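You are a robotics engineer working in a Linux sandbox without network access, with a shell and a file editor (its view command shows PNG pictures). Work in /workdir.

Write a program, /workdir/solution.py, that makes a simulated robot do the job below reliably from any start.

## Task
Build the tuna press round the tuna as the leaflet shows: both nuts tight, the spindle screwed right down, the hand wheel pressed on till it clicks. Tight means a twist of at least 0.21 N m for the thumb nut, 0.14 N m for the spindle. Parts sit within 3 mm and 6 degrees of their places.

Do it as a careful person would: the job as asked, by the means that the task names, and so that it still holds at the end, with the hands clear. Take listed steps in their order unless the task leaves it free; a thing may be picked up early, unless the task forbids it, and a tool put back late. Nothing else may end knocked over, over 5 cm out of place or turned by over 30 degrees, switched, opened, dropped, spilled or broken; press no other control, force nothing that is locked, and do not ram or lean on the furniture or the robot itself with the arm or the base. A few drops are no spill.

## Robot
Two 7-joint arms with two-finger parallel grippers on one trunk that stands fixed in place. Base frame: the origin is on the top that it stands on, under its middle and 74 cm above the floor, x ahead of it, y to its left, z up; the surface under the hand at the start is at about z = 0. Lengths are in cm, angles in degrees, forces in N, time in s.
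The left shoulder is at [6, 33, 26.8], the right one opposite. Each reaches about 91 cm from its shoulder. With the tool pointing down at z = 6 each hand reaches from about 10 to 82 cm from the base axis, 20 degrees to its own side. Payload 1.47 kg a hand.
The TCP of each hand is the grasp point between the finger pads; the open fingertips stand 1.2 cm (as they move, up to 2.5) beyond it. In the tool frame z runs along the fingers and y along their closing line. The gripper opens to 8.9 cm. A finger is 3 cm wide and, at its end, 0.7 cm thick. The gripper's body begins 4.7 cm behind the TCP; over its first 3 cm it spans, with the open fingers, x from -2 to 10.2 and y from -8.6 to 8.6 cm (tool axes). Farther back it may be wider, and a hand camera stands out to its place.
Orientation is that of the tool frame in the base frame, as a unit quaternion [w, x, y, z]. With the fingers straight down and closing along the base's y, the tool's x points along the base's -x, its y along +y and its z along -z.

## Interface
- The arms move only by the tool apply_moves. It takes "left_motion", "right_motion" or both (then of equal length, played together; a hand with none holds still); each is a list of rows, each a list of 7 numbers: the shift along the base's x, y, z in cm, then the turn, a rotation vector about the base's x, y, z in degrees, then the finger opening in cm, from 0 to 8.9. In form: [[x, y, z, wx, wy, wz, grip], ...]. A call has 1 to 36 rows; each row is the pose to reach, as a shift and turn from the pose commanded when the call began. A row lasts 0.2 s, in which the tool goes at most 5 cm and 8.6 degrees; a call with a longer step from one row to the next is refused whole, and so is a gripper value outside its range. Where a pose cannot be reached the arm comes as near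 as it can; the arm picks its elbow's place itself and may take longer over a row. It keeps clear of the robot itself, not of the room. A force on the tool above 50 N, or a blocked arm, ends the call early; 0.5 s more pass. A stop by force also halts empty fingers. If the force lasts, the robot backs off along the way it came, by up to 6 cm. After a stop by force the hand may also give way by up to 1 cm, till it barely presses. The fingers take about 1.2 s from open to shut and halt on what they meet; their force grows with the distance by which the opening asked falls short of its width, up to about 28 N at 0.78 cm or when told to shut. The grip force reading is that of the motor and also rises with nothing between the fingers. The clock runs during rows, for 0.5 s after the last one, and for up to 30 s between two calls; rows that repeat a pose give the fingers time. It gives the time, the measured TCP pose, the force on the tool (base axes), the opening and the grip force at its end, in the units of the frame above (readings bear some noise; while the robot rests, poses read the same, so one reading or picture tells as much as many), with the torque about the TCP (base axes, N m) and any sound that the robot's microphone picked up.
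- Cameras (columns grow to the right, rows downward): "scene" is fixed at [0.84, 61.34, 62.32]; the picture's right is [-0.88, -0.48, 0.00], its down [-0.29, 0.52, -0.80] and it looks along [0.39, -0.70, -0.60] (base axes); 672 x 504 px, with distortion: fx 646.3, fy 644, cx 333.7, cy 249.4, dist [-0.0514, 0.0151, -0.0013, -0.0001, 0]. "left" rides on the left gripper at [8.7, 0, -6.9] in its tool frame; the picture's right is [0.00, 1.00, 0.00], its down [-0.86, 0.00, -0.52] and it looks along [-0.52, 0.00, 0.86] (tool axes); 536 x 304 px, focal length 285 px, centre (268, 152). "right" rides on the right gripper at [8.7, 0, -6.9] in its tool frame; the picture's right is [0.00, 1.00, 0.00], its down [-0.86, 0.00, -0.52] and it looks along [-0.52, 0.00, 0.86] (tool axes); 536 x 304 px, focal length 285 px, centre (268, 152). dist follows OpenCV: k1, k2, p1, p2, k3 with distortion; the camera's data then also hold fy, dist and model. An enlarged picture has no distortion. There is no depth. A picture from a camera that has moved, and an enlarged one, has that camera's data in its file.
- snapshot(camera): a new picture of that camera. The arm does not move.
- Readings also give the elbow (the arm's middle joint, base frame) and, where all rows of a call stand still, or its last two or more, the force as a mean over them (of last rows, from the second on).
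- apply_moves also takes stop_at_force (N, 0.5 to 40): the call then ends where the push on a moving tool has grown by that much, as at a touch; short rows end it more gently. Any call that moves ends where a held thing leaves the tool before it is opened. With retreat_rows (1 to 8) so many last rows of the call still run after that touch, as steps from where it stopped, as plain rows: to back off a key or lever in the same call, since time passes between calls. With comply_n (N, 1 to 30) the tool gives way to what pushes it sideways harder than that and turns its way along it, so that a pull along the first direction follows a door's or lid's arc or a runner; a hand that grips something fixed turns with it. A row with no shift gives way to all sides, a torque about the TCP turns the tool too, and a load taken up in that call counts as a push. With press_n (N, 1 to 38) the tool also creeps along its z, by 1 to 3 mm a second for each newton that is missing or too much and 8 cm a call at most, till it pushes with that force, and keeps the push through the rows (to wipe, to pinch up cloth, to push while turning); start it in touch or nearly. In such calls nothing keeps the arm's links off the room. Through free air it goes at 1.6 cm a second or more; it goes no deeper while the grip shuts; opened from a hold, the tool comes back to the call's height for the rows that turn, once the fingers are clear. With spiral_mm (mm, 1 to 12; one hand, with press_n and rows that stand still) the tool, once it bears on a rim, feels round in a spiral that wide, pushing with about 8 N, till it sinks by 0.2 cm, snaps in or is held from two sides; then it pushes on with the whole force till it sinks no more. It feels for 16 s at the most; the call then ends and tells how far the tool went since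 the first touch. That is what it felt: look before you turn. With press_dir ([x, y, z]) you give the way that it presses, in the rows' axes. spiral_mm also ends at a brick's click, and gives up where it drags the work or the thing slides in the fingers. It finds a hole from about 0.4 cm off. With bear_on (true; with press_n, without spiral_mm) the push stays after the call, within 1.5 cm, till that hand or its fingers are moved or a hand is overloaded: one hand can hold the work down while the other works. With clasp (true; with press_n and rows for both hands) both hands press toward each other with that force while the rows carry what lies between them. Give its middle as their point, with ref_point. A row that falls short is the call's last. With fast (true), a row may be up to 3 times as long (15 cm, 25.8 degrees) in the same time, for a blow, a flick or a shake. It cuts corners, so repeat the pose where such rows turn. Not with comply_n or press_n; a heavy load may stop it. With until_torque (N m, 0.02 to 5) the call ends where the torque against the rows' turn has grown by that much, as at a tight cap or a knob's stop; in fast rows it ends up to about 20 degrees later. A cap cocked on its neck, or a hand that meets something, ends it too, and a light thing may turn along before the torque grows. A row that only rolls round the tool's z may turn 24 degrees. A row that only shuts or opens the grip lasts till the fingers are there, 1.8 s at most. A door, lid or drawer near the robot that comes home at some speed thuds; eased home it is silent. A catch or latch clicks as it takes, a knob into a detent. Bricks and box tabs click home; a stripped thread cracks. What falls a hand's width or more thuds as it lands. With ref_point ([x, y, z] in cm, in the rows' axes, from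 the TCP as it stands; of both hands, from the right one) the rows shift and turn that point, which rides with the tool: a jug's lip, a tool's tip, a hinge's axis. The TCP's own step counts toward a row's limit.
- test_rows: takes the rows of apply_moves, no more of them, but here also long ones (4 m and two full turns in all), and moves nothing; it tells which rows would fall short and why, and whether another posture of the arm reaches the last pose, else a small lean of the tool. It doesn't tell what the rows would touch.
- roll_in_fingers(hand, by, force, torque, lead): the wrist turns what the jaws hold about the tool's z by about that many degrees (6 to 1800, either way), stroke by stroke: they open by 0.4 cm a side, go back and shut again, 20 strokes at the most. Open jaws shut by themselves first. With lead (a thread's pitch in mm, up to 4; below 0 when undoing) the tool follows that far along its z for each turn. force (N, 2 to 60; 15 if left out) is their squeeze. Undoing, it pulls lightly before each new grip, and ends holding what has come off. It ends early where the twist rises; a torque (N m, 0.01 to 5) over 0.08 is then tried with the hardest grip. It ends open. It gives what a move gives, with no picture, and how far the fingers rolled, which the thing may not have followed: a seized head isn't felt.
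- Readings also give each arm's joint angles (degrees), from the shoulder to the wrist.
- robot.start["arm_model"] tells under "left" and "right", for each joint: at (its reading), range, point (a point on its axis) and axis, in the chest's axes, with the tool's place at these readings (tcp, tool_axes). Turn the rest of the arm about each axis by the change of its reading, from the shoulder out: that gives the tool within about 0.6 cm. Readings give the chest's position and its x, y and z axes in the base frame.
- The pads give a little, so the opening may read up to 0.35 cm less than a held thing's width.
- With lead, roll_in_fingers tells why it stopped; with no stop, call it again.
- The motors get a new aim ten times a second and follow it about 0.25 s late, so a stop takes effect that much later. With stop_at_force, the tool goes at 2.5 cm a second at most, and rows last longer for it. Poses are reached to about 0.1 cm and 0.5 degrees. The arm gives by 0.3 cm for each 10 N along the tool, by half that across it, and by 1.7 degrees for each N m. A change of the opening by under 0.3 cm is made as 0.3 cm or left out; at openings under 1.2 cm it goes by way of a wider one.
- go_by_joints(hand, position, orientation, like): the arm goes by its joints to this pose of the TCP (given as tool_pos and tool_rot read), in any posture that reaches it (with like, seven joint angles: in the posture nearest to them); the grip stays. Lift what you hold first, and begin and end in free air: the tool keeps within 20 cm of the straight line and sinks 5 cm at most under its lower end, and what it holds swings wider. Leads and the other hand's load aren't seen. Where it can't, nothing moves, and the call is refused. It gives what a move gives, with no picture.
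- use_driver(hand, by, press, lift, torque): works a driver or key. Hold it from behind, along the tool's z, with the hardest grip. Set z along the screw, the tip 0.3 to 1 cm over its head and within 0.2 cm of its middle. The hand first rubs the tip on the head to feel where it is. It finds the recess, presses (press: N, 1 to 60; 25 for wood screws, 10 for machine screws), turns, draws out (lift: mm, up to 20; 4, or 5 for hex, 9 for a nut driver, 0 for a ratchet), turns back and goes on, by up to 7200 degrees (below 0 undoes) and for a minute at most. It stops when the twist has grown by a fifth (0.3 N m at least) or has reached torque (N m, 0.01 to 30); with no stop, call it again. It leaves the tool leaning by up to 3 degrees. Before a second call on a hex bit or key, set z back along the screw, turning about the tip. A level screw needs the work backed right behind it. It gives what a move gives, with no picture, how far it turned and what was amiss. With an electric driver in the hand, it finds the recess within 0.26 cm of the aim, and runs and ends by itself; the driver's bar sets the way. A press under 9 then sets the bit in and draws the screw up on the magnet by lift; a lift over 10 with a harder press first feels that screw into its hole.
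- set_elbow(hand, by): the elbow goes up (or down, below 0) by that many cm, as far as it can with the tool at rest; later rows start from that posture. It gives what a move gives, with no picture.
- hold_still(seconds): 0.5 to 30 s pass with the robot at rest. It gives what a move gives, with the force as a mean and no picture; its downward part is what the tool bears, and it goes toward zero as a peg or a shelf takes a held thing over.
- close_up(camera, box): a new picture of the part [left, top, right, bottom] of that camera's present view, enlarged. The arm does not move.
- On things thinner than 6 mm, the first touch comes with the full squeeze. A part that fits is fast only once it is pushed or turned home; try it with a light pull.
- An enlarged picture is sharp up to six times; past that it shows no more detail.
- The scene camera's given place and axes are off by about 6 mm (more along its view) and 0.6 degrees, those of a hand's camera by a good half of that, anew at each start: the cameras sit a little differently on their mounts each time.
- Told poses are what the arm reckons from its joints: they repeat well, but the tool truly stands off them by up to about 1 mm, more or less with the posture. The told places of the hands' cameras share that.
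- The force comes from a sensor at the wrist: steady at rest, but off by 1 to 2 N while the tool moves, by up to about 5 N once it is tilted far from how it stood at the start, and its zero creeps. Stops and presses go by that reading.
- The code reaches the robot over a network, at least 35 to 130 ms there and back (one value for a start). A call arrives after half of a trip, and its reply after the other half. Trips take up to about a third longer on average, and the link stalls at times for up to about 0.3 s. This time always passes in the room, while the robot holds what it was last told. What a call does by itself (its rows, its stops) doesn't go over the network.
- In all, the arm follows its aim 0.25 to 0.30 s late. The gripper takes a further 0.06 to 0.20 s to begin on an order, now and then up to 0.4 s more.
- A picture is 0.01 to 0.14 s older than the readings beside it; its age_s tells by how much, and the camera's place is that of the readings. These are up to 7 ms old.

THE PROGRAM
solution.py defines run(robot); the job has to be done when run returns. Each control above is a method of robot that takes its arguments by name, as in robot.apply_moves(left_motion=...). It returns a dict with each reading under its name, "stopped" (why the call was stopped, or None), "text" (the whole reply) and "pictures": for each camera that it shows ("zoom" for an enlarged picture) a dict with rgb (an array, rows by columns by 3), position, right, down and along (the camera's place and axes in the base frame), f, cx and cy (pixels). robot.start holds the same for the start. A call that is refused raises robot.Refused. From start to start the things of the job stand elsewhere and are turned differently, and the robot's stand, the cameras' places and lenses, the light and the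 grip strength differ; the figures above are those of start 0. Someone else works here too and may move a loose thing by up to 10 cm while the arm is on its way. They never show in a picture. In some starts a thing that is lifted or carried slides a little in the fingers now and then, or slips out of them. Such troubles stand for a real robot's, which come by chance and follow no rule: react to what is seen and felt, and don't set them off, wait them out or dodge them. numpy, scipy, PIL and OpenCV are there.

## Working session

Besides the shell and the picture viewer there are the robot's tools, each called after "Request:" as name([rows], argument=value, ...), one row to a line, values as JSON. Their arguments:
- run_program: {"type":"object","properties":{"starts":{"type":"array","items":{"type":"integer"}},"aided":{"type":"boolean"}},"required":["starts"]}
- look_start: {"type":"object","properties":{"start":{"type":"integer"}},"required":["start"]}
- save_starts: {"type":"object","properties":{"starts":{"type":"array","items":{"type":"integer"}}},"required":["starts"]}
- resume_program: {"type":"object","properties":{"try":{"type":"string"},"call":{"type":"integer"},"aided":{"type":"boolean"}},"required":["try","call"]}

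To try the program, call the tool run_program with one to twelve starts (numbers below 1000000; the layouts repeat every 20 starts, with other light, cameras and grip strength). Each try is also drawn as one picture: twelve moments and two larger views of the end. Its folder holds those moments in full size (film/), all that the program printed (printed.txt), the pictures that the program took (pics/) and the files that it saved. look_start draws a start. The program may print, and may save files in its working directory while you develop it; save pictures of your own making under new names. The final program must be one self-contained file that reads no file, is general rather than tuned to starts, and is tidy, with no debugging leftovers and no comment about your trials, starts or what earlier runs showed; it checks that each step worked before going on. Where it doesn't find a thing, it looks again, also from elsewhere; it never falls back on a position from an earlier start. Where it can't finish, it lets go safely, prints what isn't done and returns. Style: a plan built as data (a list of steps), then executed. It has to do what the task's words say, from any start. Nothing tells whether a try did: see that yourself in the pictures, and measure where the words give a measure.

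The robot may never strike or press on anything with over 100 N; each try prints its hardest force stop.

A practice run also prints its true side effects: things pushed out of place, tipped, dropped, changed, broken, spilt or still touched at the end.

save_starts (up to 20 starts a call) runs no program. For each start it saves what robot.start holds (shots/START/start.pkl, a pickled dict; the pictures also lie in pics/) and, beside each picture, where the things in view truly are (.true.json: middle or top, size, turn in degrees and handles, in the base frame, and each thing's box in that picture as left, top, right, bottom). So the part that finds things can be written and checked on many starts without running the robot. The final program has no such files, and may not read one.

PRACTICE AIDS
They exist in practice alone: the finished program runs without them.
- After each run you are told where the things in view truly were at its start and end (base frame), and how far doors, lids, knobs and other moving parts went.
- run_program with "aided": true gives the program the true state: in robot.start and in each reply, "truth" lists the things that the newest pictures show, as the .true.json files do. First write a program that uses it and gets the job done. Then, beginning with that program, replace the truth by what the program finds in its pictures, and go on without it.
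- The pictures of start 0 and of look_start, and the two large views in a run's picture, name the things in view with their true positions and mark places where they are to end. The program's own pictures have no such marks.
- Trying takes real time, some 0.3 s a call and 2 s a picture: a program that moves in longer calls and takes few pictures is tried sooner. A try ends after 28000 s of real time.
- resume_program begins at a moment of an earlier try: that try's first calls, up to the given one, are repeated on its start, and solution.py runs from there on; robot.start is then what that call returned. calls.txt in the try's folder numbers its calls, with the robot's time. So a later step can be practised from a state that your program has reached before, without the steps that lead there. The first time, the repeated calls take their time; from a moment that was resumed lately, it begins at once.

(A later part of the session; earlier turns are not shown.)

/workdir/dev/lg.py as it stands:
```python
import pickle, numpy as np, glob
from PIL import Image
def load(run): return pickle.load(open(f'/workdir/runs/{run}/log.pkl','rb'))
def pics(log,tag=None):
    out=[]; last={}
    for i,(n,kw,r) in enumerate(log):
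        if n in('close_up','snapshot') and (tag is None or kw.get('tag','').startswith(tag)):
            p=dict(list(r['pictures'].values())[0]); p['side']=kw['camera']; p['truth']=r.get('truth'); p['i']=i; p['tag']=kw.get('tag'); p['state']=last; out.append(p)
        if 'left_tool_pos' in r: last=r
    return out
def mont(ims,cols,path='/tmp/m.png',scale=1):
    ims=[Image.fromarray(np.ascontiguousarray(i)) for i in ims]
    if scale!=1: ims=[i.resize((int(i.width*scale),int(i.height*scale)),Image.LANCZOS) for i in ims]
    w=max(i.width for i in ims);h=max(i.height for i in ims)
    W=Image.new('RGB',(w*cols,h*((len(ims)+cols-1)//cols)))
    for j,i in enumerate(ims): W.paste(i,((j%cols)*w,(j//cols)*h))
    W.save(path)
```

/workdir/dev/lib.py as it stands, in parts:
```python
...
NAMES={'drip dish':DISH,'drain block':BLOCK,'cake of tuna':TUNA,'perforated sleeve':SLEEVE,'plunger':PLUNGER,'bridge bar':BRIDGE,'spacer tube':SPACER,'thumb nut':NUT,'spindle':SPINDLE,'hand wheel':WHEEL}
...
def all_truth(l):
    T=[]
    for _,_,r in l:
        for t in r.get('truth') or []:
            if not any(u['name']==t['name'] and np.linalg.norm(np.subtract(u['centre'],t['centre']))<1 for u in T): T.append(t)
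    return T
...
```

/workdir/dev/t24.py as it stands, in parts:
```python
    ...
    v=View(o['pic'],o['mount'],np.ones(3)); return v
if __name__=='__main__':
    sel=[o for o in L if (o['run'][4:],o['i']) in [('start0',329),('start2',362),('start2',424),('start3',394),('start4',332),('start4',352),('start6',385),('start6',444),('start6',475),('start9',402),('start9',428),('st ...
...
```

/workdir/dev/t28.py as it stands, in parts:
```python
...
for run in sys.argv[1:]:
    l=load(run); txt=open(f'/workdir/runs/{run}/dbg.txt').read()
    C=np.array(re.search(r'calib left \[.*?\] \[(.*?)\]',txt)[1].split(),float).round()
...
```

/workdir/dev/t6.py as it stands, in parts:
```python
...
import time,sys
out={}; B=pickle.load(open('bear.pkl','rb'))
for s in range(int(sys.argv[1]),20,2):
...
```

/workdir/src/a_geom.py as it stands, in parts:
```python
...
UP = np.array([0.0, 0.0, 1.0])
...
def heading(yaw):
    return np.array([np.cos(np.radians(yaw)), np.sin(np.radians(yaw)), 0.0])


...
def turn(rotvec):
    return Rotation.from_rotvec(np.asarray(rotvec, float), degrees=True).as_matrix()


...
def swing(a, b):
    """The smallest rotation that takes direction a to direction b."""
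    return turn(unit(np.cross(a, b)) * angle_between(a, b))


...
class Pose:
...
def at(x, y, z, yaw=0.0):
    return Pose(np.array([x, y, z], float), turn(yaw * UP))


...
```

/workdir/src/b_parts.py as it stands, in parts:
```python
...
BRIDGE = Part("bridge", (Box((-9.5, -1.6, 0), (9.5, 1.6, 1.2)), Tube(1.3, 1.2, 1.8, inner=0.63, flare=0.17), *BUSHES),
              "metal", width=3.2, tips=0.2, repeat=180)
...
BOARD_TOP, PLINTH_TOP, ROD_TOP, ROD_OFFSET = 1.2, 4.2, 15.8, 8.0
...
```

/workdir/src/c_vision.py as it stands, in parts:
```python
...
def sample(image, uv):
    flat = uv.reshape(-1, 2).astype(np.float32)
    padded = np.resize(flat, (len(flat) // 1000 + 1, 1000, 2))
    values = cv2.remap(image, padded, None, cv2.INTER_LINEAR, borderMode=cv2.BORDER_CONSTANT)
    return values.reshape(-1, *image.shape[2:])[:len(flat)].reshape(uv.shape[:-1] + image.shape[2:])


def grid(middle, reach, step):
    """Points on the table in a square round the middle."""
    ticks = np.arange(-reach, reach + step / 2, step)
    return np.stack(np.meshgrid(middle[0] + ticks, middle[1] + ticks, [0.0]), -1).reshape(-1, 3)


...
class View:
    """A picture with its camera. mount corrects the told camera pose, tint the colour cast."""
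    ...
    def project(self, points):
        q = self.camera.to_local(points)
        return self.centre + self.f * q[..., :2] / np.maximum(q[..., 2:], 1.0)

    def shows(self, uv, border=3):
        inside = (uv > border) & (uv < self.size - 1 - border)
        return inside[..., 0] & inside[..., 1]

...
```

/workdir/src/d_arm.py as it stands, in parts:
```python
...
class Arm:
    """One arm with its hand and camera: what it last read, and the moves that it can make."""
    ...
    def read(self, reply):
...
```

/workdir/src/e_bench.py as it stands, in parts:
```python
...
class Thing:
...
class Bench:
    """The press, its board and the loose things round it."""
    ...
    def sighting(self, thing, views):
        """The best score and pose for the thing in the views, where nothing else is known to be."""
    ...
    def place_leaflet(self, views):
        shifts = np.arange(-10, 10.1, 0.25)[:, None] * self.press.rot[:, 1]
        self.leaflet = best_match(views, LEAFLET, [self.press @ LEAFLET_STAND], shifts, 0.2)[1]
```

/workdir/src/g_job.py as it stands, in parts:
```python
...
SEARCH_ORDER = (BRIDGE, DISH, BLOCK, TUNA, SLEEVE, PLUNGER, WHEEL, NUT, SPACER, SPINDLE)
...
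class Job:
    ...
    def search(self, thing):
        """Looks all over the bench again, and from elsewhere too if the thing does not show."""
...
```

Request:
run_program(starts=[10,11,12,13,15,16,17,18,19,34], aided=true)

```text
start 10: the program ran to its end; ended at 1080 s after 413 calls; force stops 0; side effects: none; picture: runs/019_start10/film.png
truly, at the start (base frame, cm): drip dish middle [35.0, 17.0, 2.2], turned -90.0 degrees; drain block middle [34.0, 29.0, 2.3], turned -90.0 degrees; cake of tuna middle [45.5, 11.5, 2.7], turned 92.0 degrees; perforated sleeve middle [49.9, 28.7, 4.4], turned 155.0 degrees; plunger middle [23.4, -20.2, 2.9], turned 154.0 degrees; bridge bar middle [47.5, -28.5, 3.3], turned -90.0 degrees; spacer tube middle [40.0, -28.0, 5.9], turned -90.0 degrees; spacer tube middle [40.0, -34.0, 5.9], turned -90.0 degrees; thumb nut middle [34.8, -26.0, 2.0], turned 140.0 degrees; thumb nut middle [25.7, -31.1, 2.0], turned 90.0 degrees; spindle middle [44.4, -20.4, 2.7], turned 21.0 degrees; hand wheel middle [47.4, 0.0, 2.1], turned 101.0 degrees; press plinth middle [31.0, -3.0, 8.5], turned -90.0 degrees; press parts board middle [36.0, -3.0, 1.4], turned -90.0 degrees; tuna press leaflet middle [63.0, -3.0, 13.3], turned -90.0 degrees
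truly, at the end (base frame, cm): drip dish middle [31.1, -3.0, 5.2], turned -157.0 degrees; drain block middle [31.1, -2.9, 5.7], turned -143.0 degrees; cake of tuna middle [31.1, -2.9, 8.2], turned 25.0 degrees; perforated sleeve middle [31.1, -3.0, 7.8], turned 87.0 degrees; plunger middle [31.1, -3.0, 11.4], turned -109.0 degrees; bridge bar middle [31.1, -3.0, 14.4], turned -90.0 degrees; spacer tube middle [31.1, -10.9, 8.8], turned -68.0 degrees; spacer tube middle [31.1, 5.0, 8.8], turned -68.0 degrees; thumb nut middle [31.0, 5.0, 15.4], turned 89.0 degrees; thumb nut middle [31.0, -11.0, 15.4], turned 23.0 degrees; spindle middle [31.1, -3.0, 15.5], turned 120.0 degrees; hand wheel middle [31.1, -3.0, 17.6], turned 91.0 degrees
The press is built.
real s 1756 calls 414

start 11: the program ran to its end; ended at 1103 s after 424 calls; force stops 0; side effects: none; picture: runs/019_start11/film.png
truly, at the start (base frame, cm): drip dish middle [34.8, 23.5, 2.2], turned 86.0 degrees; drain block middle [54.0, 22.9, 1.1], turned -174.0 degrees; cake of tuna middle [48.5, 12.1, 2.7], turned 116.0 degrees; perforated sleeve middle [45.0, 27.0, 4.4], turned -90.0 degrees; plunger middle [25.6, -19.1, 2.9], turned 35.0 degrees; bridge bar middle [47.5, -28.5, 3.3], turned -90.0 degrees; spacer tube middle [40.0, -28.0, 5.9], turned -90.0 degrees; spacer tube middle [40.0, -34.0, 5.9], turned -90.0 degrees; thumb nut middle [29.8, -26.0, 2.0], turned -170.0 degrees; thumb nut middle [24.9, -38.9, 2.0], turned -136.0 degrees; spindle middle [34.6, -19.0, 2.7], turned 90.0 degrees; hand wheel middle [46.2, -9.4, 2.1], turned -125.0 degrees; press plinth middle [31.0, -3.0, 8.5], turned -90.0 degrees; press parts board middle [36.0, -3.0, 1.4], turned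 -90.0 degrees; tuna press leaflet middle [63.0, -3.0, 13.3], turned -90.0 degrees
truly, at the end (base frame, cm): drip dish middle [31.0, -2.9, 5.2], turned -11.0 degrees; drain block middle [31.1, -2.9, 5.7], turned -122.0 degrees; cake of tuna middle [31.0, -2.9, 8.2], turned 34.0 degrees; perforated sleeve middle [31.0, -2.9, 7.8], turned -157.0 degrees; plunger middle [31.0, -3.0, 11.4], turned 58.0 degrees; bridge bar middle [31.1, -3.0, 14.4], turned -90.0 degrees; spacer tube middle [31.0, -11.0, 8.8], turned -68.0 degrees; spacer tube middle [31.0, 5.0, 8.8], turned -68.0 degrees; thumb nut middle [31.0, 5.0, 15.4], turned -82.0 degrees; thumb nut middle [31.0, -11.0, 15.4], turned -10.0 degrees; spindle middle [31.1, -3.0, 15.6], turned 46.0 degrees; hand wheel middle [31.1, -3.0, 17.6], turned -135.0 degrees
The press is built.
real s 1784 calls 425

start 12: the program ran to its end; ended at 298 s after 184 calls; force stops 0; side effects: press plunger is still touched; picture: runs/019_start12/film.png
truly, at the start (base frame, cm): drip dish middle [30.0, 22.0, 2.2], turned -90.0 degrees; drain block middle [49.8, 30.7, 1.1], turned -55.0 degrees; cake of tuna middle [41.8, 23.9, 2.7], turned 11.0 degrees; perforated sleeve middle [39.6, 36.2, 4.4], turned 170.0 degrees; plunger middle [18.4, -33.1, 2.9], turned 170.0 degrees; bridge bar middle [42.5, -23.5, 3.3], turned -90.0 degrees; spacer tube middle [35.0, -23.0, 5.9], turned -90.0 degrees; spacer tube middle [35.0, -29.0, 5.9], turned -90.0 degrees; thumb nut middle [26.4, -28.9, 2.0], turned 125.0 degrees; thumb nut middle [29.7, -34.0, 2.0], turned 178.0 degrees; spindle middle [33.4, -18.6, 2.7], turned -171.0 degrees; hand wheel middle [37.4, 0.9, 2.1], turned -173.0 degrees; tuna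 press leaflet middle [58.0, 2.0, 13.3], turned -90.0 degrees; press parts board middle [31.0, 2.0, 1.4], turned -90.0 degrees; press plinth middle [26.0, 2.0, 8.5], turned -90.0 degrees
truly, at the end (base frame, cm): drip dish middle [26.0, 2.0, 5.2], turned -67.0 degrees; drain block middle [26.0, 2.0, 5.7], turned -167.0 degrees; cake of tuna middle [26.1, 2.0, 8.2], turned -56.0 degrees; perforated sleeve middle [26.0, 2.1, 7.8], turned 102.0 degrees; plunger middle [18.4, -33.1, 4.9], turned 170.0 degrees; bridge bar middle [42.5, -23.5, 3.3], turned -90.0 degrees; spacer tube middle [35.0, -23.0, 5.9], turned -90.0 degrees; spacer tube middle [35.0, -29.0, 5.9], turned -90.0 degrees; thumb nut middle [26.4, -28.9, 2.0], turned 125.0 degrees; spindle middle [33.4, -18.3, 2.7], turned 99.0 degrees; hand wheel middle [37.4, 0.9, 2.1], turned -173.0 degrees; press plinth middle [26.0, 2.0, 8.5], turned -90.0 degrees; press parts board middle [31.0, 2.0, 1.4], turned -90.0 degrees
 184 TROUBLE the right hand finds no free way
 184 TROUBLE the right hand finds no free way
 184 TROUBLE the right hand finds no free way
 184 TROUBLE the right hand finds no free way
 184 TROUBLE the right hand finds no free way
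 184 TROUBLE the right hand finds no free way
 184 TROUBLE the right hand finds no free way
 184 TROUBLE the right hand finds no free way
 184 TROUBLE the right hand finds no free way
 184 TROUBLE the right hand finds no free way
 184 TROUBLE the right hand finds no free way
 184 TROUBLE the right hand finds no free way
 184 TROUBLE the right hand finds no free way
 184 TROUBLE the right hand finds no free way
 184 TROUBLE the right hand finds no free way
 184 TROUBLE the right hand finds no free way
 184 TROUBLE the right hand finds no free way
 184 TROUBLE the right hand finds no free way
Stopped because the plunger could not be built in. Not built in: plunger, spacer, spacer, bridge, thumb nut, thumb nut, spindle, hand wheel
The right hand stays where it is: the right hand finds no free way.
real s 432 calls 185

start 13: the program ran to its end; ended at 1129 s after 439 calls; force stops 0; side effects: none; picture: runs/019_start13/film.png
truly, at the start (base frame, cm): drip dish middle [30.0, 22.0, 2.2], turned -90.0 degrees; drain block middle [30.4, 33.0, 2.3], turned -148.0 degrees; cake of tuna middle [42.9, 16.4, 2.7], turned 88.0 degrees; perforated sleeve middle [49.4, 29.1, 3.2], turned 140.0 degrees; plunger middle [20.1, -15.4, 2.9], turned -83.0 degrees; bridge bar middle [42.5, -23.5, 3.3], turned -90.0 degrees; spacer tube middle [35.0, -23.0, 5.9], turned -90.0 degrees; spacer tube middle [35.0, -29.0, 5.9], turned -90.0 degrees; thumb nut middle [24.0, -23.8, 2.0], turned -55.0 degrees; thumb nut middle [25.4, -29.0, 2.0], turned -172.0 degrees; spindle middle [30.8, -13.0, 2.7], turned -48.0 degrees; hand wheel middle [41.9, 8.2, 2.1], turned -83.0 degrees; press plinth middle [26.0, 2.0, 8.5], turned -90.0 degrees; tuna press leaflet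 middle [58.0, 2.0, 13.3], turned -90.0 degrees; press parts board middle [31.0, 2.0, 1.4], turned -90.0 degrees
truly, at the end (base frame, cm): drip dish middle [26.1, 2.1, 5.2], turned -67.0 degrees; drain block middle [26.0, 2.1, 5.7], turned 144.0 degrees; cake of tuna middle [26.1, 2.0, 8.2], turned 6.0 degrees; perforated sleeve middle [26.0, 2.0, 7.8], turned 73.0 degrees; plunger middle [26.0, 1.9, 11.4], turned 14.0 degrees; bridge bar middle [26.0, 2.1, 14.4], turned -90.0 degrees; spacer tube middle [26.0, -6.0, 8.8], turned -68.0 degrees; spacer tube middle [26.0, 10.1, 8.8], turned -67.0 degrees; thumb nut middle [26.0, 10.0, 15.4], turned -122.0 degrees; thumb nut middle [26.0, -6.0, 15.4], turned 165.0 degrees; spindle middle [26.0, 2.1, 15.5], turned 47.0 degrees; hand wheel middle [26.0, 2.1, 17.6], turned -89.0 degrees
The press is built.
real s 1830 calls 440

start 15: the program ran to its end; ended at 351 s after 215 calls; force stops 0; side effects: press plunger is still touched; picture: runs/019_start15/film.png
truly, at the start (base frame, cm): drip dish middle [30.0, 22.0, 2.2], turned -90.0 degrees; drain block middle [33.5, 36.7, 2.3], turned 115.0 degrees; cake of tuna middle [41.2, 17.2, 2.7], turned -143.0 degrees; perforated sleeve middle [44.8, 35.4, 4.4], turned -3.0 degrees; plunger middle [18.2, -30.0, 2.9], turned 24.0 degrees; bridge bar middle [42.5, -23.5, 3.3], turned -90.0 degrees; spacer tube middle [35.0, -23.0, 5.9], turned -90.0 degrees; spacer tube middle [35.0, -29.0, 5.9], turned -90.0 degrees; thumb nut middle [27.0, -24.0, 2.0], turned -90.0 degrees; thumb nut middle [29.4, -31.0, 2.0], turned 169.0 degrees; spindle middle [32.1, -17.3, 2.7], turned -46.0 degrees; hand wheel middle [39.5, 7.3, 2.1], turned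 -2.0 degrees; tuna press leaflet middle [57.9, 3.7, 13.3], turned -89.0 degrees; press plinth middle [26.0, 2.0, 8.5], turned -90.0 degrees; press parts board middle [31.0, 2.0, 1.4], turned -90.0 degrees
truly, at the end (base frame, cm): drip dish middle [26.0, 2.0, 5.2], turned -67.0 degrees; drain block middle [26.0, 2.0, 5.7], turned -28.0 degrees; cake of tuna middle [26.1, 1.9, 8.2], turned 148.0 degrees; perforated sleeve middle [26.1, 2.0, 7.8], turned -70.0 degrees; plunger middle [18.2, -30.0, 4.9], turned 24.0 degrees; bridge bar middle [42.5, -23.5, 3.3], turned -90.0 degrees; spacer tube middle [35.0, -23.0, 5.9], turned -90.0 degrees; thumb nut middle [27.0, -24.0, 2.0], turned -90.0 degrees; spindle middle [31.9, -17.4, 2.7], turned -136.0 degrees; hand wheel middle [39.5, 7.3, 2.1], turned -2.0 degrees; press plinth middle [26.0, 2.0, 8.5], turned -90.0 degrees; press parts board middle [31.0, 2.0, 1.4], turned -90.0 degrees
 125 TROUBLE the tuna is not where it was
 215 TROUBLE the right hand finds no free way
 215 TROUBLE the right hand finds no free way
 215 TROUBLE the right hand finds no free way
 215 TROUBLE the right hand finds no free way
 215 TROUBLE the right hand finds no free way
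 215 TROUBLE the right hand finds no free way
 215 TROUBLE the right hand finds no free way
 215 TROUBLE the right hand finds no free way
 215 TROUBLE the right hand finds no free way
 215 TROUBLE the right hand finds no free way
 215 TROUBLE the right hand finds no free way
 215 TROUBLE the right hand finds no free way
 215 TROUBLE the right hand finds no free way
 215 TROUBLE the right hand finds no free way
 215 TROUBLE the right hand finds no free way
 215 TROUBLE the right hand finds no free way
 215 TROUBLE the right hand finds no free way
 215 TROUBLE the right hand finds no free way
Stopped because the plunger could not be built in. Not built in: plunger, spacer, spacer, bridge, thumb nut, thumb nut, spindle, hand wheel
The right hand stays where it is: the right hand finds no free way.
real s 439 calls 216

start 16: the program ran to its end; ended at 1093 s after 411 calls; force stops 0; side effects: none; picture: runs/019_start16/film.png
truly, at the start (base frame, cm): drip dish middle [35.0, 17.0, 2.2], turned -90.0 degrees; drain block middle [36.5, 31.8, 2.3], turned 34.0 degrees; cake of tuna middle [48.2, 14.9, 2.7], turned -157.0 degrees; perforated sleeve middle [45.7, 29.3, 4.4], turned 22.0 degrees; plunger middle [33.7, -23.7, 2.9], turned 52.0 degrees; bridge bar middle [47.5, -28.5, 3.3], turned -90.0 degrees; spacer tube middle [40.0, -28.0, 5.9], turned -90.0 degrees; spacer tube middle [40.0, -34.0, 5.9], turned -90.0 degrees; thumb nut middle [26.3, -26.8, 2.0], turned -81.0 degrees; thumb nut middle [30.1, -39.8, 2.0], turned 88.0 degrees; spindle middle [42.5, -14.9, 2.7], turned 93.0 degrees; hand wheel middle [46.8, -6.0, 2.1], turned -76.0 degrees; press plinth middle [31.0, -3.0, 8.5], turned -90.0 degrees; press parts board middle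 [36.0, -3.0, 1.4], turned -90.0 degrees; tuna press leaflet middle [63.0, -3.0, 13.3], turned -90.0 degrees
truly, at the end (base frame, cm): drip dish middle [31.0, -3.1, 5.2], turned -157.0 degrees; drain block middle [31.0, -3.1, 5.7], turned -49.0 degrees; cake of tuna middle [31.0, -3.0, 8.2], turned 121.0 degrees; perforated sleeve middle [31.0, -3.1, 7.8], turned -45.0 degrees; plunger middle [30.9, -3.1, 11.4], turned 72.0 degrees; bridge bar middle [31.0, -3.0, 14.4], turned -90.0 degrees; spacer tube middle [31.0, -11.0, 8.8], turned -68.0 degrees; spacer tube middle [31.0, 5.0, 8.8], turned -68.0 degrees; thumb nut middle [31.0, -11.0, 15.4], turned -144.0 degrees; thumb nut middle [31.0, 5.0, 15.4], turned -142.0 degrees; spindle middle [31.0, -3.0, 15.5], turned 45.0 degrees; hand wheel middle [31.0, -3.0, 17.6], turned -90.0 degrees
The press is built.
real s 1771 calls 412

start 17: the program ran to its end; ended at 1155 s after 447 calls; force stops 0; side effects: none; picture: runs/019_start17/film.png
truly, at the start (base frame, cm): drip dish middle [35.0, 7.0, 2.2], turned -90.0 degrees; drain block middle [54.7, 15.5, 1.1], turned -135.0 degrees; cake of tuna middle [48.3, 2.8, 2.7], turned 44.0 degrees; perforated sleeve middle [37.5, 20.4, 4.4], turned -102.0 degrees; plunger middle [24.5, -46.9, 2.9], turned 9.0 degrees; bridge bar middle [47.5, -38.5, 3.3], turned -90.0 degrees; spacer tube middle [40.0, -38.0, 5.9], turned -90.0 degrees; spacer tube middle [40.0, -44.0, 5.9], turned -90.0 degrees; thumb nut middle [34.8, -40.0, 2.0], turned 100.0 degrees; thumb nut middle [36.2, -52.0, 2.0], turned 2.0 degrees; spindle middle [40.5, -26.8, 2.7], turned -176.0 degrees; hand wheel middle [46.3, -6.6, 2.1], turned -175.0 degrees; tuna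 press leaflet middle [63.0, -13.0, 13.3], turned -90.0 degrees; press plinth middle [31.0, -13.0, 8.5], turned -90.0 degrees; press parts board middle [36.0, -13.0, 1.4], turned -90.0 degrees
truly, at the end (base frame, cm): drip dish middle [31.0, -12.9, 5.2], turned -67.0 degrees; drain block middle [31.0, -13.0, 5.7], turned 113.0 degrees; cake of tuna middle [31.0, -13.0, 8.2], turned -34.0 degrees; perforated sleeve middle [31.0, -13.0, 7.8], turned -168.0 degrees; plunger middle [30.9, -13.0, 11.4], turned 76.0 degrees; bridge bar middle [31.0, -13.0, 14.4], turned -90.0 degrees; spacer tube middle [31.1, -20.9, 8.8], turned -72.0 degrees; spacer tube middle [30.9, -4.9, 8.8], turned -67.0 degrees; thumb nut middle [31.0, -4.9, 15.4], turned 149.0 degrees; thumb nut middle [31.0, -20.9, 15.4], turned -10.0 degrees; spindle middle [31.0, -13.0, 15.5], turned 87.0 degrees; hand wheel middle [31.0, -13.0, 17.6], turned -180.0 degrees
The press is built.
real s 1923 calls 448

start 18: the program ran to its end; ended at 1242 s after 536 calls; force stops 0; side effects: none; picture: runs/019_start18/film.png
truly, at the start (base frame, cm): drip dish middle [35.1, 13.6, 2.2], turned -93.0 degrees; drain block middle [34.0, 24.0, 2.3], turned -90.0 degrees; cake of tuna middle [48.4, 12.1, 2.7], turned -89.0 degrees; perforated sleeve middle [48.3, 19.9, 4.4], turned 8.0 degrees; plunger middle [23.2, -28.2, 2.9], turned 44.0 degrees; bridge bar middle [47.5, -33.5, 3.3], turned -90.0 degrees; spacer tube middle [40.0, -33.0, 5.9], turned -90.0 degrees; spacer tube middle [40.0, -39.0, 5.9], turned -90.0 degrees; thumb nut middle [36.1, -33.5, 2.0], turned -98.0 degrees; thumb nut middle [29.8, -44.9, 2.0], turned 99.0 degrees; spindle middle [41.1, -18.8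, 2.7], turned -153.0 degrees; hand wheel middle [45.3, -5.2, 2.1], turned 71.0 degrees; press plinth middle [31.0, -8.0, 8.5], turned -90.0 degrees; press parts board middle [36.0, -8.0, 1.4], turned -90.0 degrees; tuna press leaflet middle [62.7, -8.9, 13.3], turned -91.0 degrees
truly, at the end (base frame, cm): drip dish middle [31.0, -8.0, 5.2], turned -161.0 degrees; drain block middle [31.0, -8.1, 5.7], turned -112.0 degrees; cake of tuna middle [30.9, -8.0, 8.2], turned -94.0 degrees; perforated sleeve middle [31.0, -8.1, 7.8], turned -57.0 degrees; plunger middle [31.0, -8.0, 11.4], turned 111.0 degrees; bridge bar middle [31.0, -8.0, 14.4], turned -90.0 degrees; spacer tube middle [31.0, -16.0, 8.8], turned -68.0 degrees; spacer tube middle [31.0, 0.1, 8.8], turned -68.0 degrees; thumb nut middle [31.0, -16.0, 15.4], turned -133.0 degrees; thumb nut middle [31.0, 0.0, 15.4], turned 154.0 degrees; spindle middle [31.0, -8.0, 15.5], turned -98.0 degrees; hand wheel middle [31.0, -8.0, 17.6], turned 90.0 degrees
 227 TROUBLE the tuna does not go down
The press is built.
real s 2201 calls 537

start 19: the program ran to its end; ended at 819 s after 511 calls; force stops 0; side effects: none; picture: runs/019_start19/film.png
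truly, at the start (base frame, cm): drip dish middle [30.0, 17.0, 2.2], turned -90.0 degrees; drain block middle [29.0, 29.0, 2.3], turned -90.0 degrees; cake of tuna middle [41.7, 11.4, 2.7], turned 104.0 degrees; perforated sleeve middle [39.8, 29.4, 4.4], turned 31.0 degrees; plunger middle [17.6, -24.1, 2.9], turned 151.0 degrees; bridge bar middle [42.5, -28.5, 3.3], turned -90.0 degrees; spacer tube middle [35.0, -28.0, 5.9], turned -90.0 degrees; spacer tube middle [35.0, -34.0, 5.9], turned -90.0 degrees; thumb nut middle [23.7, -32.9, 2.0], turned -12.0 degrees; thumb nut middle [25.7, -40.7, 2.0], turned -149.0 degrees; spindle middle [34.2, -23.7, 2.7], turned 86.0 degrees; hand wheel middle [40.3, 1.7, 2.1], turned 149.0 degrees; tuna press leaflet middle [57.3, 0.3, 13.3], turned -90.0 degrees; press plinth middle [26.0, -3.0, 8.5], turned -90.0 degrees; press parts board middle [31.0, -3.0, 1.4], turned -90.0 degrees
truly, at the end (base frame, cm): drip dish middle [26.1, -3.0, 5.2], turned -67.0 degrees; drain block middle [26.0, -3.0, 5.7], turned -170.0 degrees; cake of tuna middle [25.9, -3.0, 8.2], turned 35.0 degrees; perforated sleeve middle [25.9, -3.0, 7.8], turned -36.0 degrees; plunger middle [26.0, -3.1, 11.4], turned 158.0 degrees; bridge bar middle [42.5, -28.5, 3.3], turned -90.0 degrees; spacer tube middle [35.0, -28.0, 5.9], turned -90.0 degrees; spacer tube middle [26.1, 5.0, 8.9], turned -67.0 degrees; thumb nut middle [23.7, -32.9, 2.0], turned -12.0 degrees; thumb nut middle [25.7, -40.7, 2.0], turned -149.0 degrees; spindle middle [34.0, -23.7, 2.7], turned 175.0 degrees; hand wheel middle [40.3, 1.7, 2.1], turned 149.0 degrees
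 107 TROUBLE the drain block slipped out of the fingers
 288 TROUBLE the left hand finds no free way
 314 TROUBLE the spacer is not where it was
 344 TROUBLE the spacer is not where it was
 373 TROUBLE the spacer is not where it was
 403 TROUBLE the spacer is not where it was
 432 TROUBLE the left hand finds no free way
 458 TROUBLE the left hand finds no free way
 484 TROUBLE the left hand finds no free way
 510 TROUBLE the spacer is not where it was
Stopped because the spacer could not be built in. Not built in: spacer, bridge, thumb nut, thumb nut, spindle, hand wheel
real s 911 calls 512

start 34: the program ran to its end; ended at 1164 s after 455 calls; force stops 0; side effects: none; picture: runs/019_start34/film.png
truly, at the start (base frame, cm): drip dish middle [30.0, 22.0, 2.2], turned -90.0 degrees; drain block middle [29.0, 34.0, 2.3], turned -90.0 degrees; cake of tuna middle [42.8, 24.1, 2.7], turned -50.0 degrees; perforated sleeve middle [45.9, 34.2, 4.4], turned 21.0 degrees; plunger middle [19.4, -24.8, 2.9], turned 176.0 degrees; bridge bar middle [42.5, -23.5, 3.3], turned -90.0 degrees; spacer tube middle [35.0, -23.0, 5.9], turned -90.0 degrees; spacer tube middle [35.0, -29.0, 5.9], turned -90.0 degrees; thumb nut middle [29.3, -26.1, 2.0], turned -10.0 degrees; thumb nut middle [28.9, -40.9, 0.8], turned 75.0 degrees; spindle middle [33.0, -18.5, 2.7], turned 92.0 degrees; hand wheel middle [41.3, -4.0, 2.1], turned -131.0 degrees; tuna press leaflet middle [58.2, -0.5, 13.3], turned -90.0 degrees; press plinth middle [26.0, 2.0, 8.5], turned -90.0 degrees; press parts board middle [31.0, 2.0, 1.4], turned -90.0 degrees
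truly, at the end (base frame, cm): drip dish middle [26.0, 2.0, 5.2], turned -67.0 degrees; drain block middle [26.0, 2.1, 5.7], turned -37.0 degrees; cake of tuna middle [26.1, 2.0, 8.2], turned -119.0 degrees; perforated sleeve middle [26.0, 2.0, 7.8], turned -46.0 degrees; plunger middle [26.0, 1.9, 11.4], turned 154.0 degrees; bridge bar middle [26.0, 2.0, 14.4], turned -90.0 degrees; spacer tube middle [25.9, 10.0, 8.8], turned -68.0 degrees; spacer tube middle [26.0, -6.0, 8.8], turned -68.0 degrees; thumb nut middle [26.0, -6.0, 15.4], turned 60.0 degrees; thumb nut middle [26.0, 10.0, 15.4], turned 162.0 degrees; spindle middle [26.0, 2.0, 15.6], turned -93.0 degrees; hand wheel middle [26.0, 2.0, 17.6], turned -137.0 degrees
The press is built.
real s 1834 calls 456
```

```bash
cd /workdir/dev
grep -n -v -E "still there" ../runs/019_start19/dbg.txt | cut -c1-170 | sed -n '1,200p' | awk -F: '$1>78' | head -30; echo; grep -E "spacer" ../runs/019_start19/dbg.txt | head -12 | cut -c1-150; echo; grep -v -E "still there|spot" ../runs/019_start18/dbg.txt | cut -c1-150 | awk '$1>118 && $1<240' | head -50
```

```text
79: 250 in hand spacer 0.68 0.68 [0.00 0.00 0.02]
80: 252   over [0.02 -0.00 12.57] [-0.04 -0.11 0.13]
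81: 253   lower [0.03 0.02 11.36] [0.10 -0.10 0.30] stopped in row 13 (rig
82: 254   push [0.03 0.03 11.21] [0.40 -0.10 0.70] [0.06 0.05 0.00]
83: 255   lower [0.00 0.01 7.06] [0.10 0.00 0.50] 
84: 256   lower [0.01 0.03 2.89] [0.10 0.20 0.60] 
85: 257   lower [0.01 0.04 -0.02] [0.00 0.30 0.90] stopped in row 26 (rig
86: 261 look spacer 0.64 [26.04 5.05 8.85] 0.00 112.83
87: 261 SEAT spacer [0.07 8.04 4.20]
93: 284 spot spacer 0.22 [34.98 -27.98 5.85] 0.00
94: 288 TROUBLE the left hand finds no free way
100: 310 spot spacer 0.32 [40.73 -12.23 5.85] 0.00
101: 310 fetch spacer right tilt 0 width 2.00 yaw 112.61 to [0.04 -8.02 4.20]
102: 314 look spacer 0.10 [40.83 -12.93 5.85] 0.00 90.11
103: 314 TROUBLE the spacer is not where it was
109: 339 spot spacer 0.26 [25.23 -25.23 5.85] 0.00
110: 339 fetch spacer left tilt 0 width 2.00 yaw -112.39 to [-0.00 -8.00 4.20]
111: 344 look spacer 0.05 [24.83 -24.83 5.85] 0.00 90.11
112: 344 TROUBLE the spacer is not where it was
118: 368 spot spacer 0.30 [21.98 29.52 2.20] 90.00
119: 368 fetch spacer right tilt 0.00 width 2.00 yaw -6.00 to [10.06 29.98 1.20]
120: 373 look spacer 0.08 [21.68 28.32 2.20] 90.00 -166.00
121: 373 TROUBLE the spacer is not where it was
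127: 399 spot spacer 0.28 [41.73 -12.23 5.85] 0.00
128: 399 fetch spacer right tilt 0 width 2.00 yaw 112.61 to [0.04 -8.02 4.20]
129: 403 look spacer 0.10 [41.03 -12.93 5.85] 0.00 90.11
130: 403 TROUBLE the spacer is not where it was
136: 428 spot spacer 0.23 [30.73 29.52 2.20] 90.00
137: 432 TROUBLE the left hand finds no free way
143: 454 spot spacer 0.25 [30.73 17.02 2.20] 90.00

  71 spot spacer 0.40 [34.98 -33.98 5.85] 0.00
  71 spot spacer 0.29 [34.98 -28.23 5.85] 0.00
 132 still there spacer 0.45
 132 still there spacer 0.28
 132 spot spacer 0.24 [34.98 -27.98 5.85] 0.00
 235 fetch spacer right tilt 0 width 2.00 yaw 112.61 to [0.01 7.98 4.20]
 240 look spacer 0.72 [35.01 -33.94 5.85] 0.00 90.11
 250 in hand spacer 0.68 0.68 [0.00 0.00 0.02]
 261 look spacer 0.64 [26.04 5.05 8.85] 0.00 112.83
 261 SEAT spacer [0.07 8.04 4.20]
 284 spot spacer 0.22 [34.98 -27.98 5.85] 0.00
 310 spot spacer 0.32 [40.73 -12.23 5.85] 0.00

 119 look drain block 0.67 [31.08 -7.99 5.65] 0.00 67.53
 119 SEAT drain block [0.06 -0.01 4.60]
 119 fetch tuna left tilt 0 width 5.00 yaw 112.44 to [0.03 -0.01 6.70]
 125 look tuna 0.54 [48.33 12.22 2.70] 0.00 89.94
 129 gripped 4.49 [-0.50 0.60 2.80] [0.01 -0.02 0.09]
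 136   over [0.02 -0.03 1.04] [0.11 0.04 0.09]
 137   lower [0.03 -0.04 0.30] [-0.90 0.40 0.60] stopped in row 15 (lef
 138   push [0.03 -0.05 0.30] [-1.00 0.40 0.40] [-0.02 -0.06 0.00]
 139   lower [0.05 -0.07 0.30] [-0.80 0.20 0.80] stopped in row 4 (left
 140   push [0.05 -0.07 0.30] [-0.70 0.30 0.50] [0.00 -0.02 -0.01]
 141   lower [0.05 -0.08 0.29] [-0.70 0.40 1.00] stopped in row 4 (left
 142   push [-0.02 -0.04 0.29] [-0.30 0.00 0.10] [0.01 0.00 0.00]
 143   lower [-0.02 -0.06 0.29] [-0.90 0.30 0.80] stopped in row 2 (left
 144   push [-0.01 -0.07 0.29] [-0.80 0.20 0.50] [0.01 -0.04 -0.01]
 145   lower [-0.00 -0.08 0.29] [-0.90 0.50 1.10] stopped in row 2 (left
 146   push [-0.00 -0.11 0.30] [-0.80 0.30 0.60] [-0.01 -0.03 0.00]
 147   lower [0.02 -0.11 0.30] [-0.60 0.20 1.00] stopped in row 4 (left
 148   push [0.02 -0.11 0.30] [-0.60 0.30 0.60] [-0.03 -0.02 -0.01]
 149   lower [0.03 -0.12 0.30] [-0.60 0.50 1.10] stopped in row 2 (left
 150   push [0.04 -0.13 0.30] [-0.70 0.40 0.70] [-0.02 -0.02 0.00]
 151   lower [-0.00 -0.03 0.28] [-0.70 0.70 1.10] stopped in row 4 (left
 152   push [0.01 -0.04 0.28] [-0.60 0.70 0.70] [-0.07 -0.01 0.00]
 153   lower [0.02 -0.06 0.28] [-0.60 0.40 1.00] stopped in row 4 (left
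 154   push [0.02 -0.06 0.28] [-0.60 0.60 0.70] [-0.07 0.00 0.00]
 155   lower [0.02 -0.07 0.27] [-0.80 0.60 1.30] stopped in row 4 (left
 156   push [0.03 -0.08 0.27] [-0.70 0.40 0.80] [-0.03 -0.01 -0.01]
 157   lower [0.05 -0.10 0.26] [-0.70 0.40 1.30] stopped in row 4 (left
 158   push [-0.05 -0.07 0.28] [-0.40 0.30 0.40] [-0.06 0.00 -0.01]
 159   lower [-0.03 -0.08 0.28] [-0.60 0.60 1.00] stopped in row 4 (left
 160   push [-0.03 -0.09 0.28] [-0.40 0.40 0.40] [-0.01 -0.01 -0.01]
 161   lower [0.01 -0.03 0.26] [-0.60 0.50 0.70] stopped in row 4 (left
 162   push [0.01 -0.06 0.26] [-0.40 0.50 0.20] [-0.03 0.01 -0.01]
 163   lower [0.02 -0.07 0.26] [-0.60 0.50 0.80] stopped in row 2 (left
 164   push [0.02 -0.08 0.26] [-0.70 0.50 0.50] [-0.03 -0.01 -0.01]
 165   lower [0.02 -0.08 0.26] [-0.90 0.50 1.10] stopped in row 4 (left
 166   push [0.04 -0.08 0.26] [-0.80 0.30 0.60] [-0.01 -0.02 -0.01]
 167   lower [-0.03 -0.09 0.24] [-0.70 0.20 0.90] stopped in row 4 (left
 168   push [-0.01 -0.10 0.24] [-0.80 0.10 0.60] [0.01 -0.03 -0.01]
 169   lower [0.01 -0.12 0.23] [-0.40 0.10 1.00] stopped in row 4 (left
 170   push [0.01 -0.12 0.24] [-0.60 0.30 0.70] [0.00 -0.01 -0.01]
 171   lower [0.01 -0.10 0.23] [-0.50 -0.10 1.20] stopped in row 4 (left
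 172   push [-0.00 -0.10 0.23] [-0.50 -0.10 0.90] [0.02 0.01 0.00]
 173   lower [-0.00 -0.11 0.23] [-0.70 0.30 1.50] stopped in row 5 (left
 174   push [-0.00 -0.11 0.23] [-0.50 -0.10 0.80] [0.00 0.00 -0.01]
 175   lower [0.01 -0.10 0.22] [-0.40 0.10 1.20] stopped in row 4 (left
 176   push [-0.00 -0.10 0.23] [-0.30 0.10 0.90] [-0.02 0.01 -0.01]
 177   lower [0.01 -0.11 0.21] [-0.50 0.20 1.30] stopped in row 5 (left
 178   push [0.02 -0.12 0.21] [-0.40 0.10 0.60] [0.02 0.02 -0.01]
 179   lower [0.04 -0.14 0.22] [-0.50 0.10 1.00] stopped in row 3 (left
 180   push [-0.01 0.02 0.22] [-0.20 0.40 0.70] [-0.04 0.06 -0.01]
```

```bash
cd /workdir/dev; python - <<'EOF'
from lib import *
l=load('019_start19')
P=[p for p in pics(l) if 60<p['i']<72 or 274<p['i']<285]
print([p['i'] for p in P])
mont([p['rgb'] for p in P][-6:] if len(P)<7 else [p['rgb'] for p in P if p['i'] in [q['i'] for q in P][-7:-4]+[q['i'] for q in P][-3:]],3)
EOF
```

```text
[62, 65, 68, 71, 278, 281, 284]
```

View /tmp/m.png

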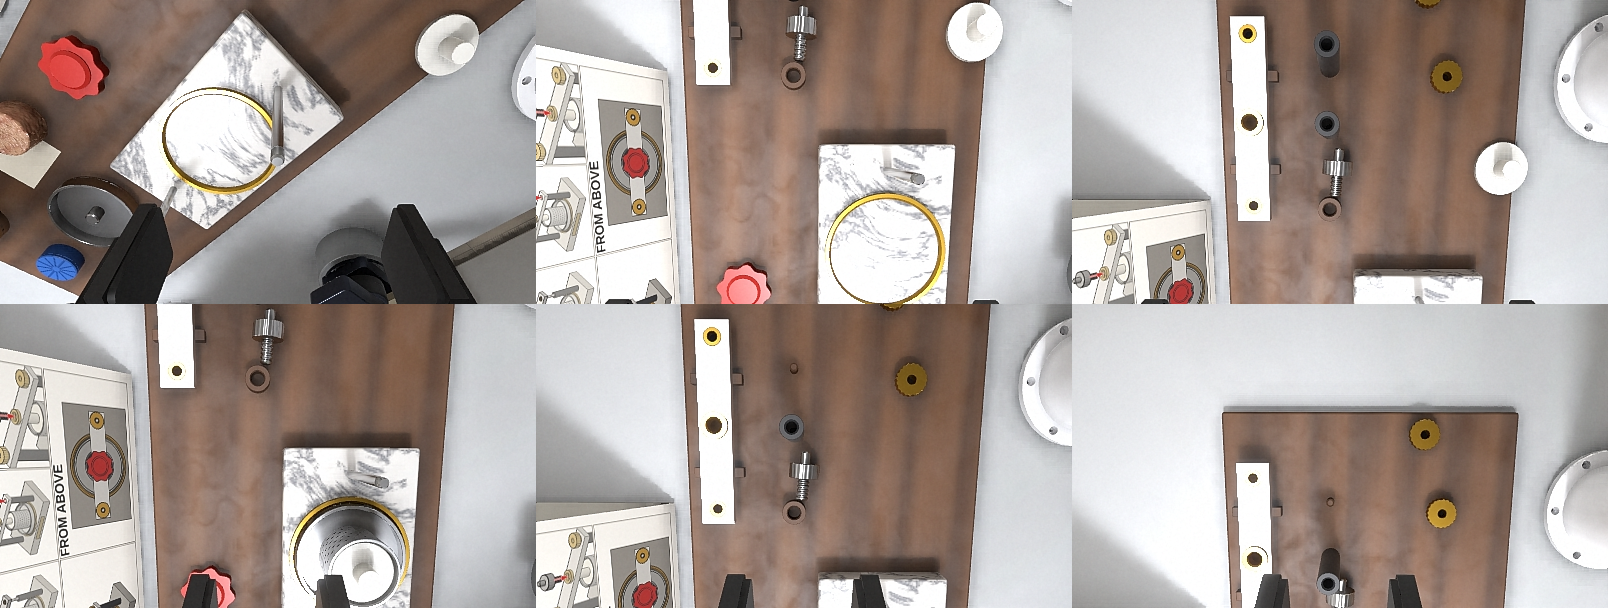

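```bash
cd /workdir/dev; cat > t30.py <<'EOF'
# survey scores from run logs: true score / best false score.  t30.py parts RUNGLOB...
from lib import *
import sys,glob,os,re
B=pickle.load(open('bear.pkl','rb'))
def survey_of(run):
    l=load(run); txt=open(f'/workdir/runs/{run}/dbg.txt').read()
    cal={m[2]:(int(m[1]),np.array(m[3].split(),float),np.array(m[4].split(),float),float(m[5])) for m in re.finditer(r'(\d+) calib (\w+) \[(.*?)\] \[(.*?)\] (\S+)',txt)}
    end=int(re.search(r'(\d+) spot',txt)[1]); P=pics(l); press=at(*cal['left'][2],cal['left'][3]); views=[]; tint={}
    for sd in cal:
        v=View([p for p in P if p['side']==sd and p['i']<=cal[sd][0]][-5],cal[sd][1][3:],np.ones(3))
        m=np.median(sample(v.smooth,v.project(grid(press.pos,3.5,.1)+PLINTH_TOP*UP)),axis=0); tint[sd]=m/m.mean()
    for p in P:
        if cal[p['side']][0]<p['i']<=end: views.append(View(p,cal[p['side']][1][3:],tint[p['side']]))
    class Rb: start=l[0][2]
    b=Bench(press,[Arm(Rb,'left'),Arm(Rb,'right')]); b.place_leaflet(views)
    return b,views,all_truth(l[:end+1]),l
def true_pose(t,s,b):
    part=NAMES[t['name']]; c=np.array(t['centre'])
    rot=turn((90 if part is BRIDGE else 0)*UP) if t['tilt']<5 else swing(UP,heading(B[s%20])) if t['tilt']==90 else turn([180,0,0]) if t['tilt']>170 else turn([0,t['tilt'],0])
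    return Pose(c-rot@part.middle,rot)
if __name__=='__main__':
    parts=[globals()[n] for n in sys.argv[1].split(',')]; out={}
    for d in sorted(sum([glob.glob('/workdir/runs/'+g+'*') for g in sys.argv[2:]],[])):
        run=os.path.basename(d); s=int(run.split('start')[1]); b,vs,T,_=survey_of(run)
        allt=[Thing(NAMES[t['name']],true_pose(t,s,b)) for t in T if t['name'] in NAMES]
        for part in parts:
            k=SEARCH_ORDER.index(part); b.things=[t for t in allt if SEARCH_ORDER.index(t.part)<k]; o=''
            for t in [t for t in allt if t.part is part]+[None]:
                th=Thing(part); sc,th.pose=b.sighting(th,vs); b.things.append(th)
                ok=th.pose and min(np.linalg.norm(th.middle-u.middle) for u in allt if u.part is part)<1
                o+=f"{int(100*sc)}{'' if ok or t is None else '!'}/"
            out.setdefault(part.name,[]).append(f'{s}:{o[:-1]}')
    for n,a in out.items(): print(n,*a)
EOF
export OMP_NUM_THREADS=1; python - <<'EOF'
from t30 import *
for run in sorted(glob.glob('/workdir/runs/01[89]*')):
    run=os.path.basename(run); b,vs,T,_=survey_of(run); o=[]
    for t in T:
        if t['name']=='spacer tube':
            p=np.array(t['centre'])+4.65*UP+.8*np.array([heading(a) for a in range(0,360,30)])
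            for v in vs:
                uv=v.project(p)
                if v.shows(uv).all(): c=np.log(np.median(sample(v.smooth,uv),axis=0)+6); o.append(f'{c[1]:.2f}/{c[0]-c[2]:.2f}')
    print(run[4:],*o)
EOF
```

```text
start0 4.33/-0.06 4.65/-0.04 4.13/-0.06 4.46/-0.06
start14 4.25/0.01 4.54/-0.01 4.04/0.02 4.33/-0.01
start2 4.33/-0.04 4.60/-0.04 4.11/-0.03 4.42/-0.03
start3 4.23/-0.01 4.57/-0.03 4.04/-0.02 4.33/-0.03
start4 4.17/-0.02 4.45/-0.03 3.98/-0.01 4.24/-0.02
start6 4.53/-0.01 4.54/-0.04 4.35/-0.00 4.39/-0.01
start7 4.41/-0.03 4.54/-0.03 4.25/0.00 4.40/-0.03
start9 4.42/-0.03 4.76/-0.02 4.22/-0.03 4.56/-0.01
start10 4.48/-0.04 4.58/-0.02 4.33/-0.03 4.51/-0.03
start11 4.47/-0.08 4.61/-0.07 4.30/-0.08 4.50/-0.07
start12 4.57/-0.06 4.72/-0.09 4.40/-0.07 4.57/-0.08
start13 4.54/-0.06 4.66/-0.08 4.41/-0.06 4.53/-0.07
start15 4.24/-0.06 4.63/-0.08 4.04/-0.07 4.40/-0.08
start16 4.44/-0.01 4.62/-0.00 4.23/-0.00 4.38/0.00
start17 4.38/-0.04 4.54/-0.03 4.19/0.00 4.42/-0.02
start18 4.25/0.02 4.53/0.00 4.02/0.01 4.30/-0.01
start19 4.68/-0.02 4.95/-0.03 4.47/-0.01 4.78/-0.00
start34 4.18/-0.01 4.46/-0.03 3.99/-0.01 4.23/-0.01
```

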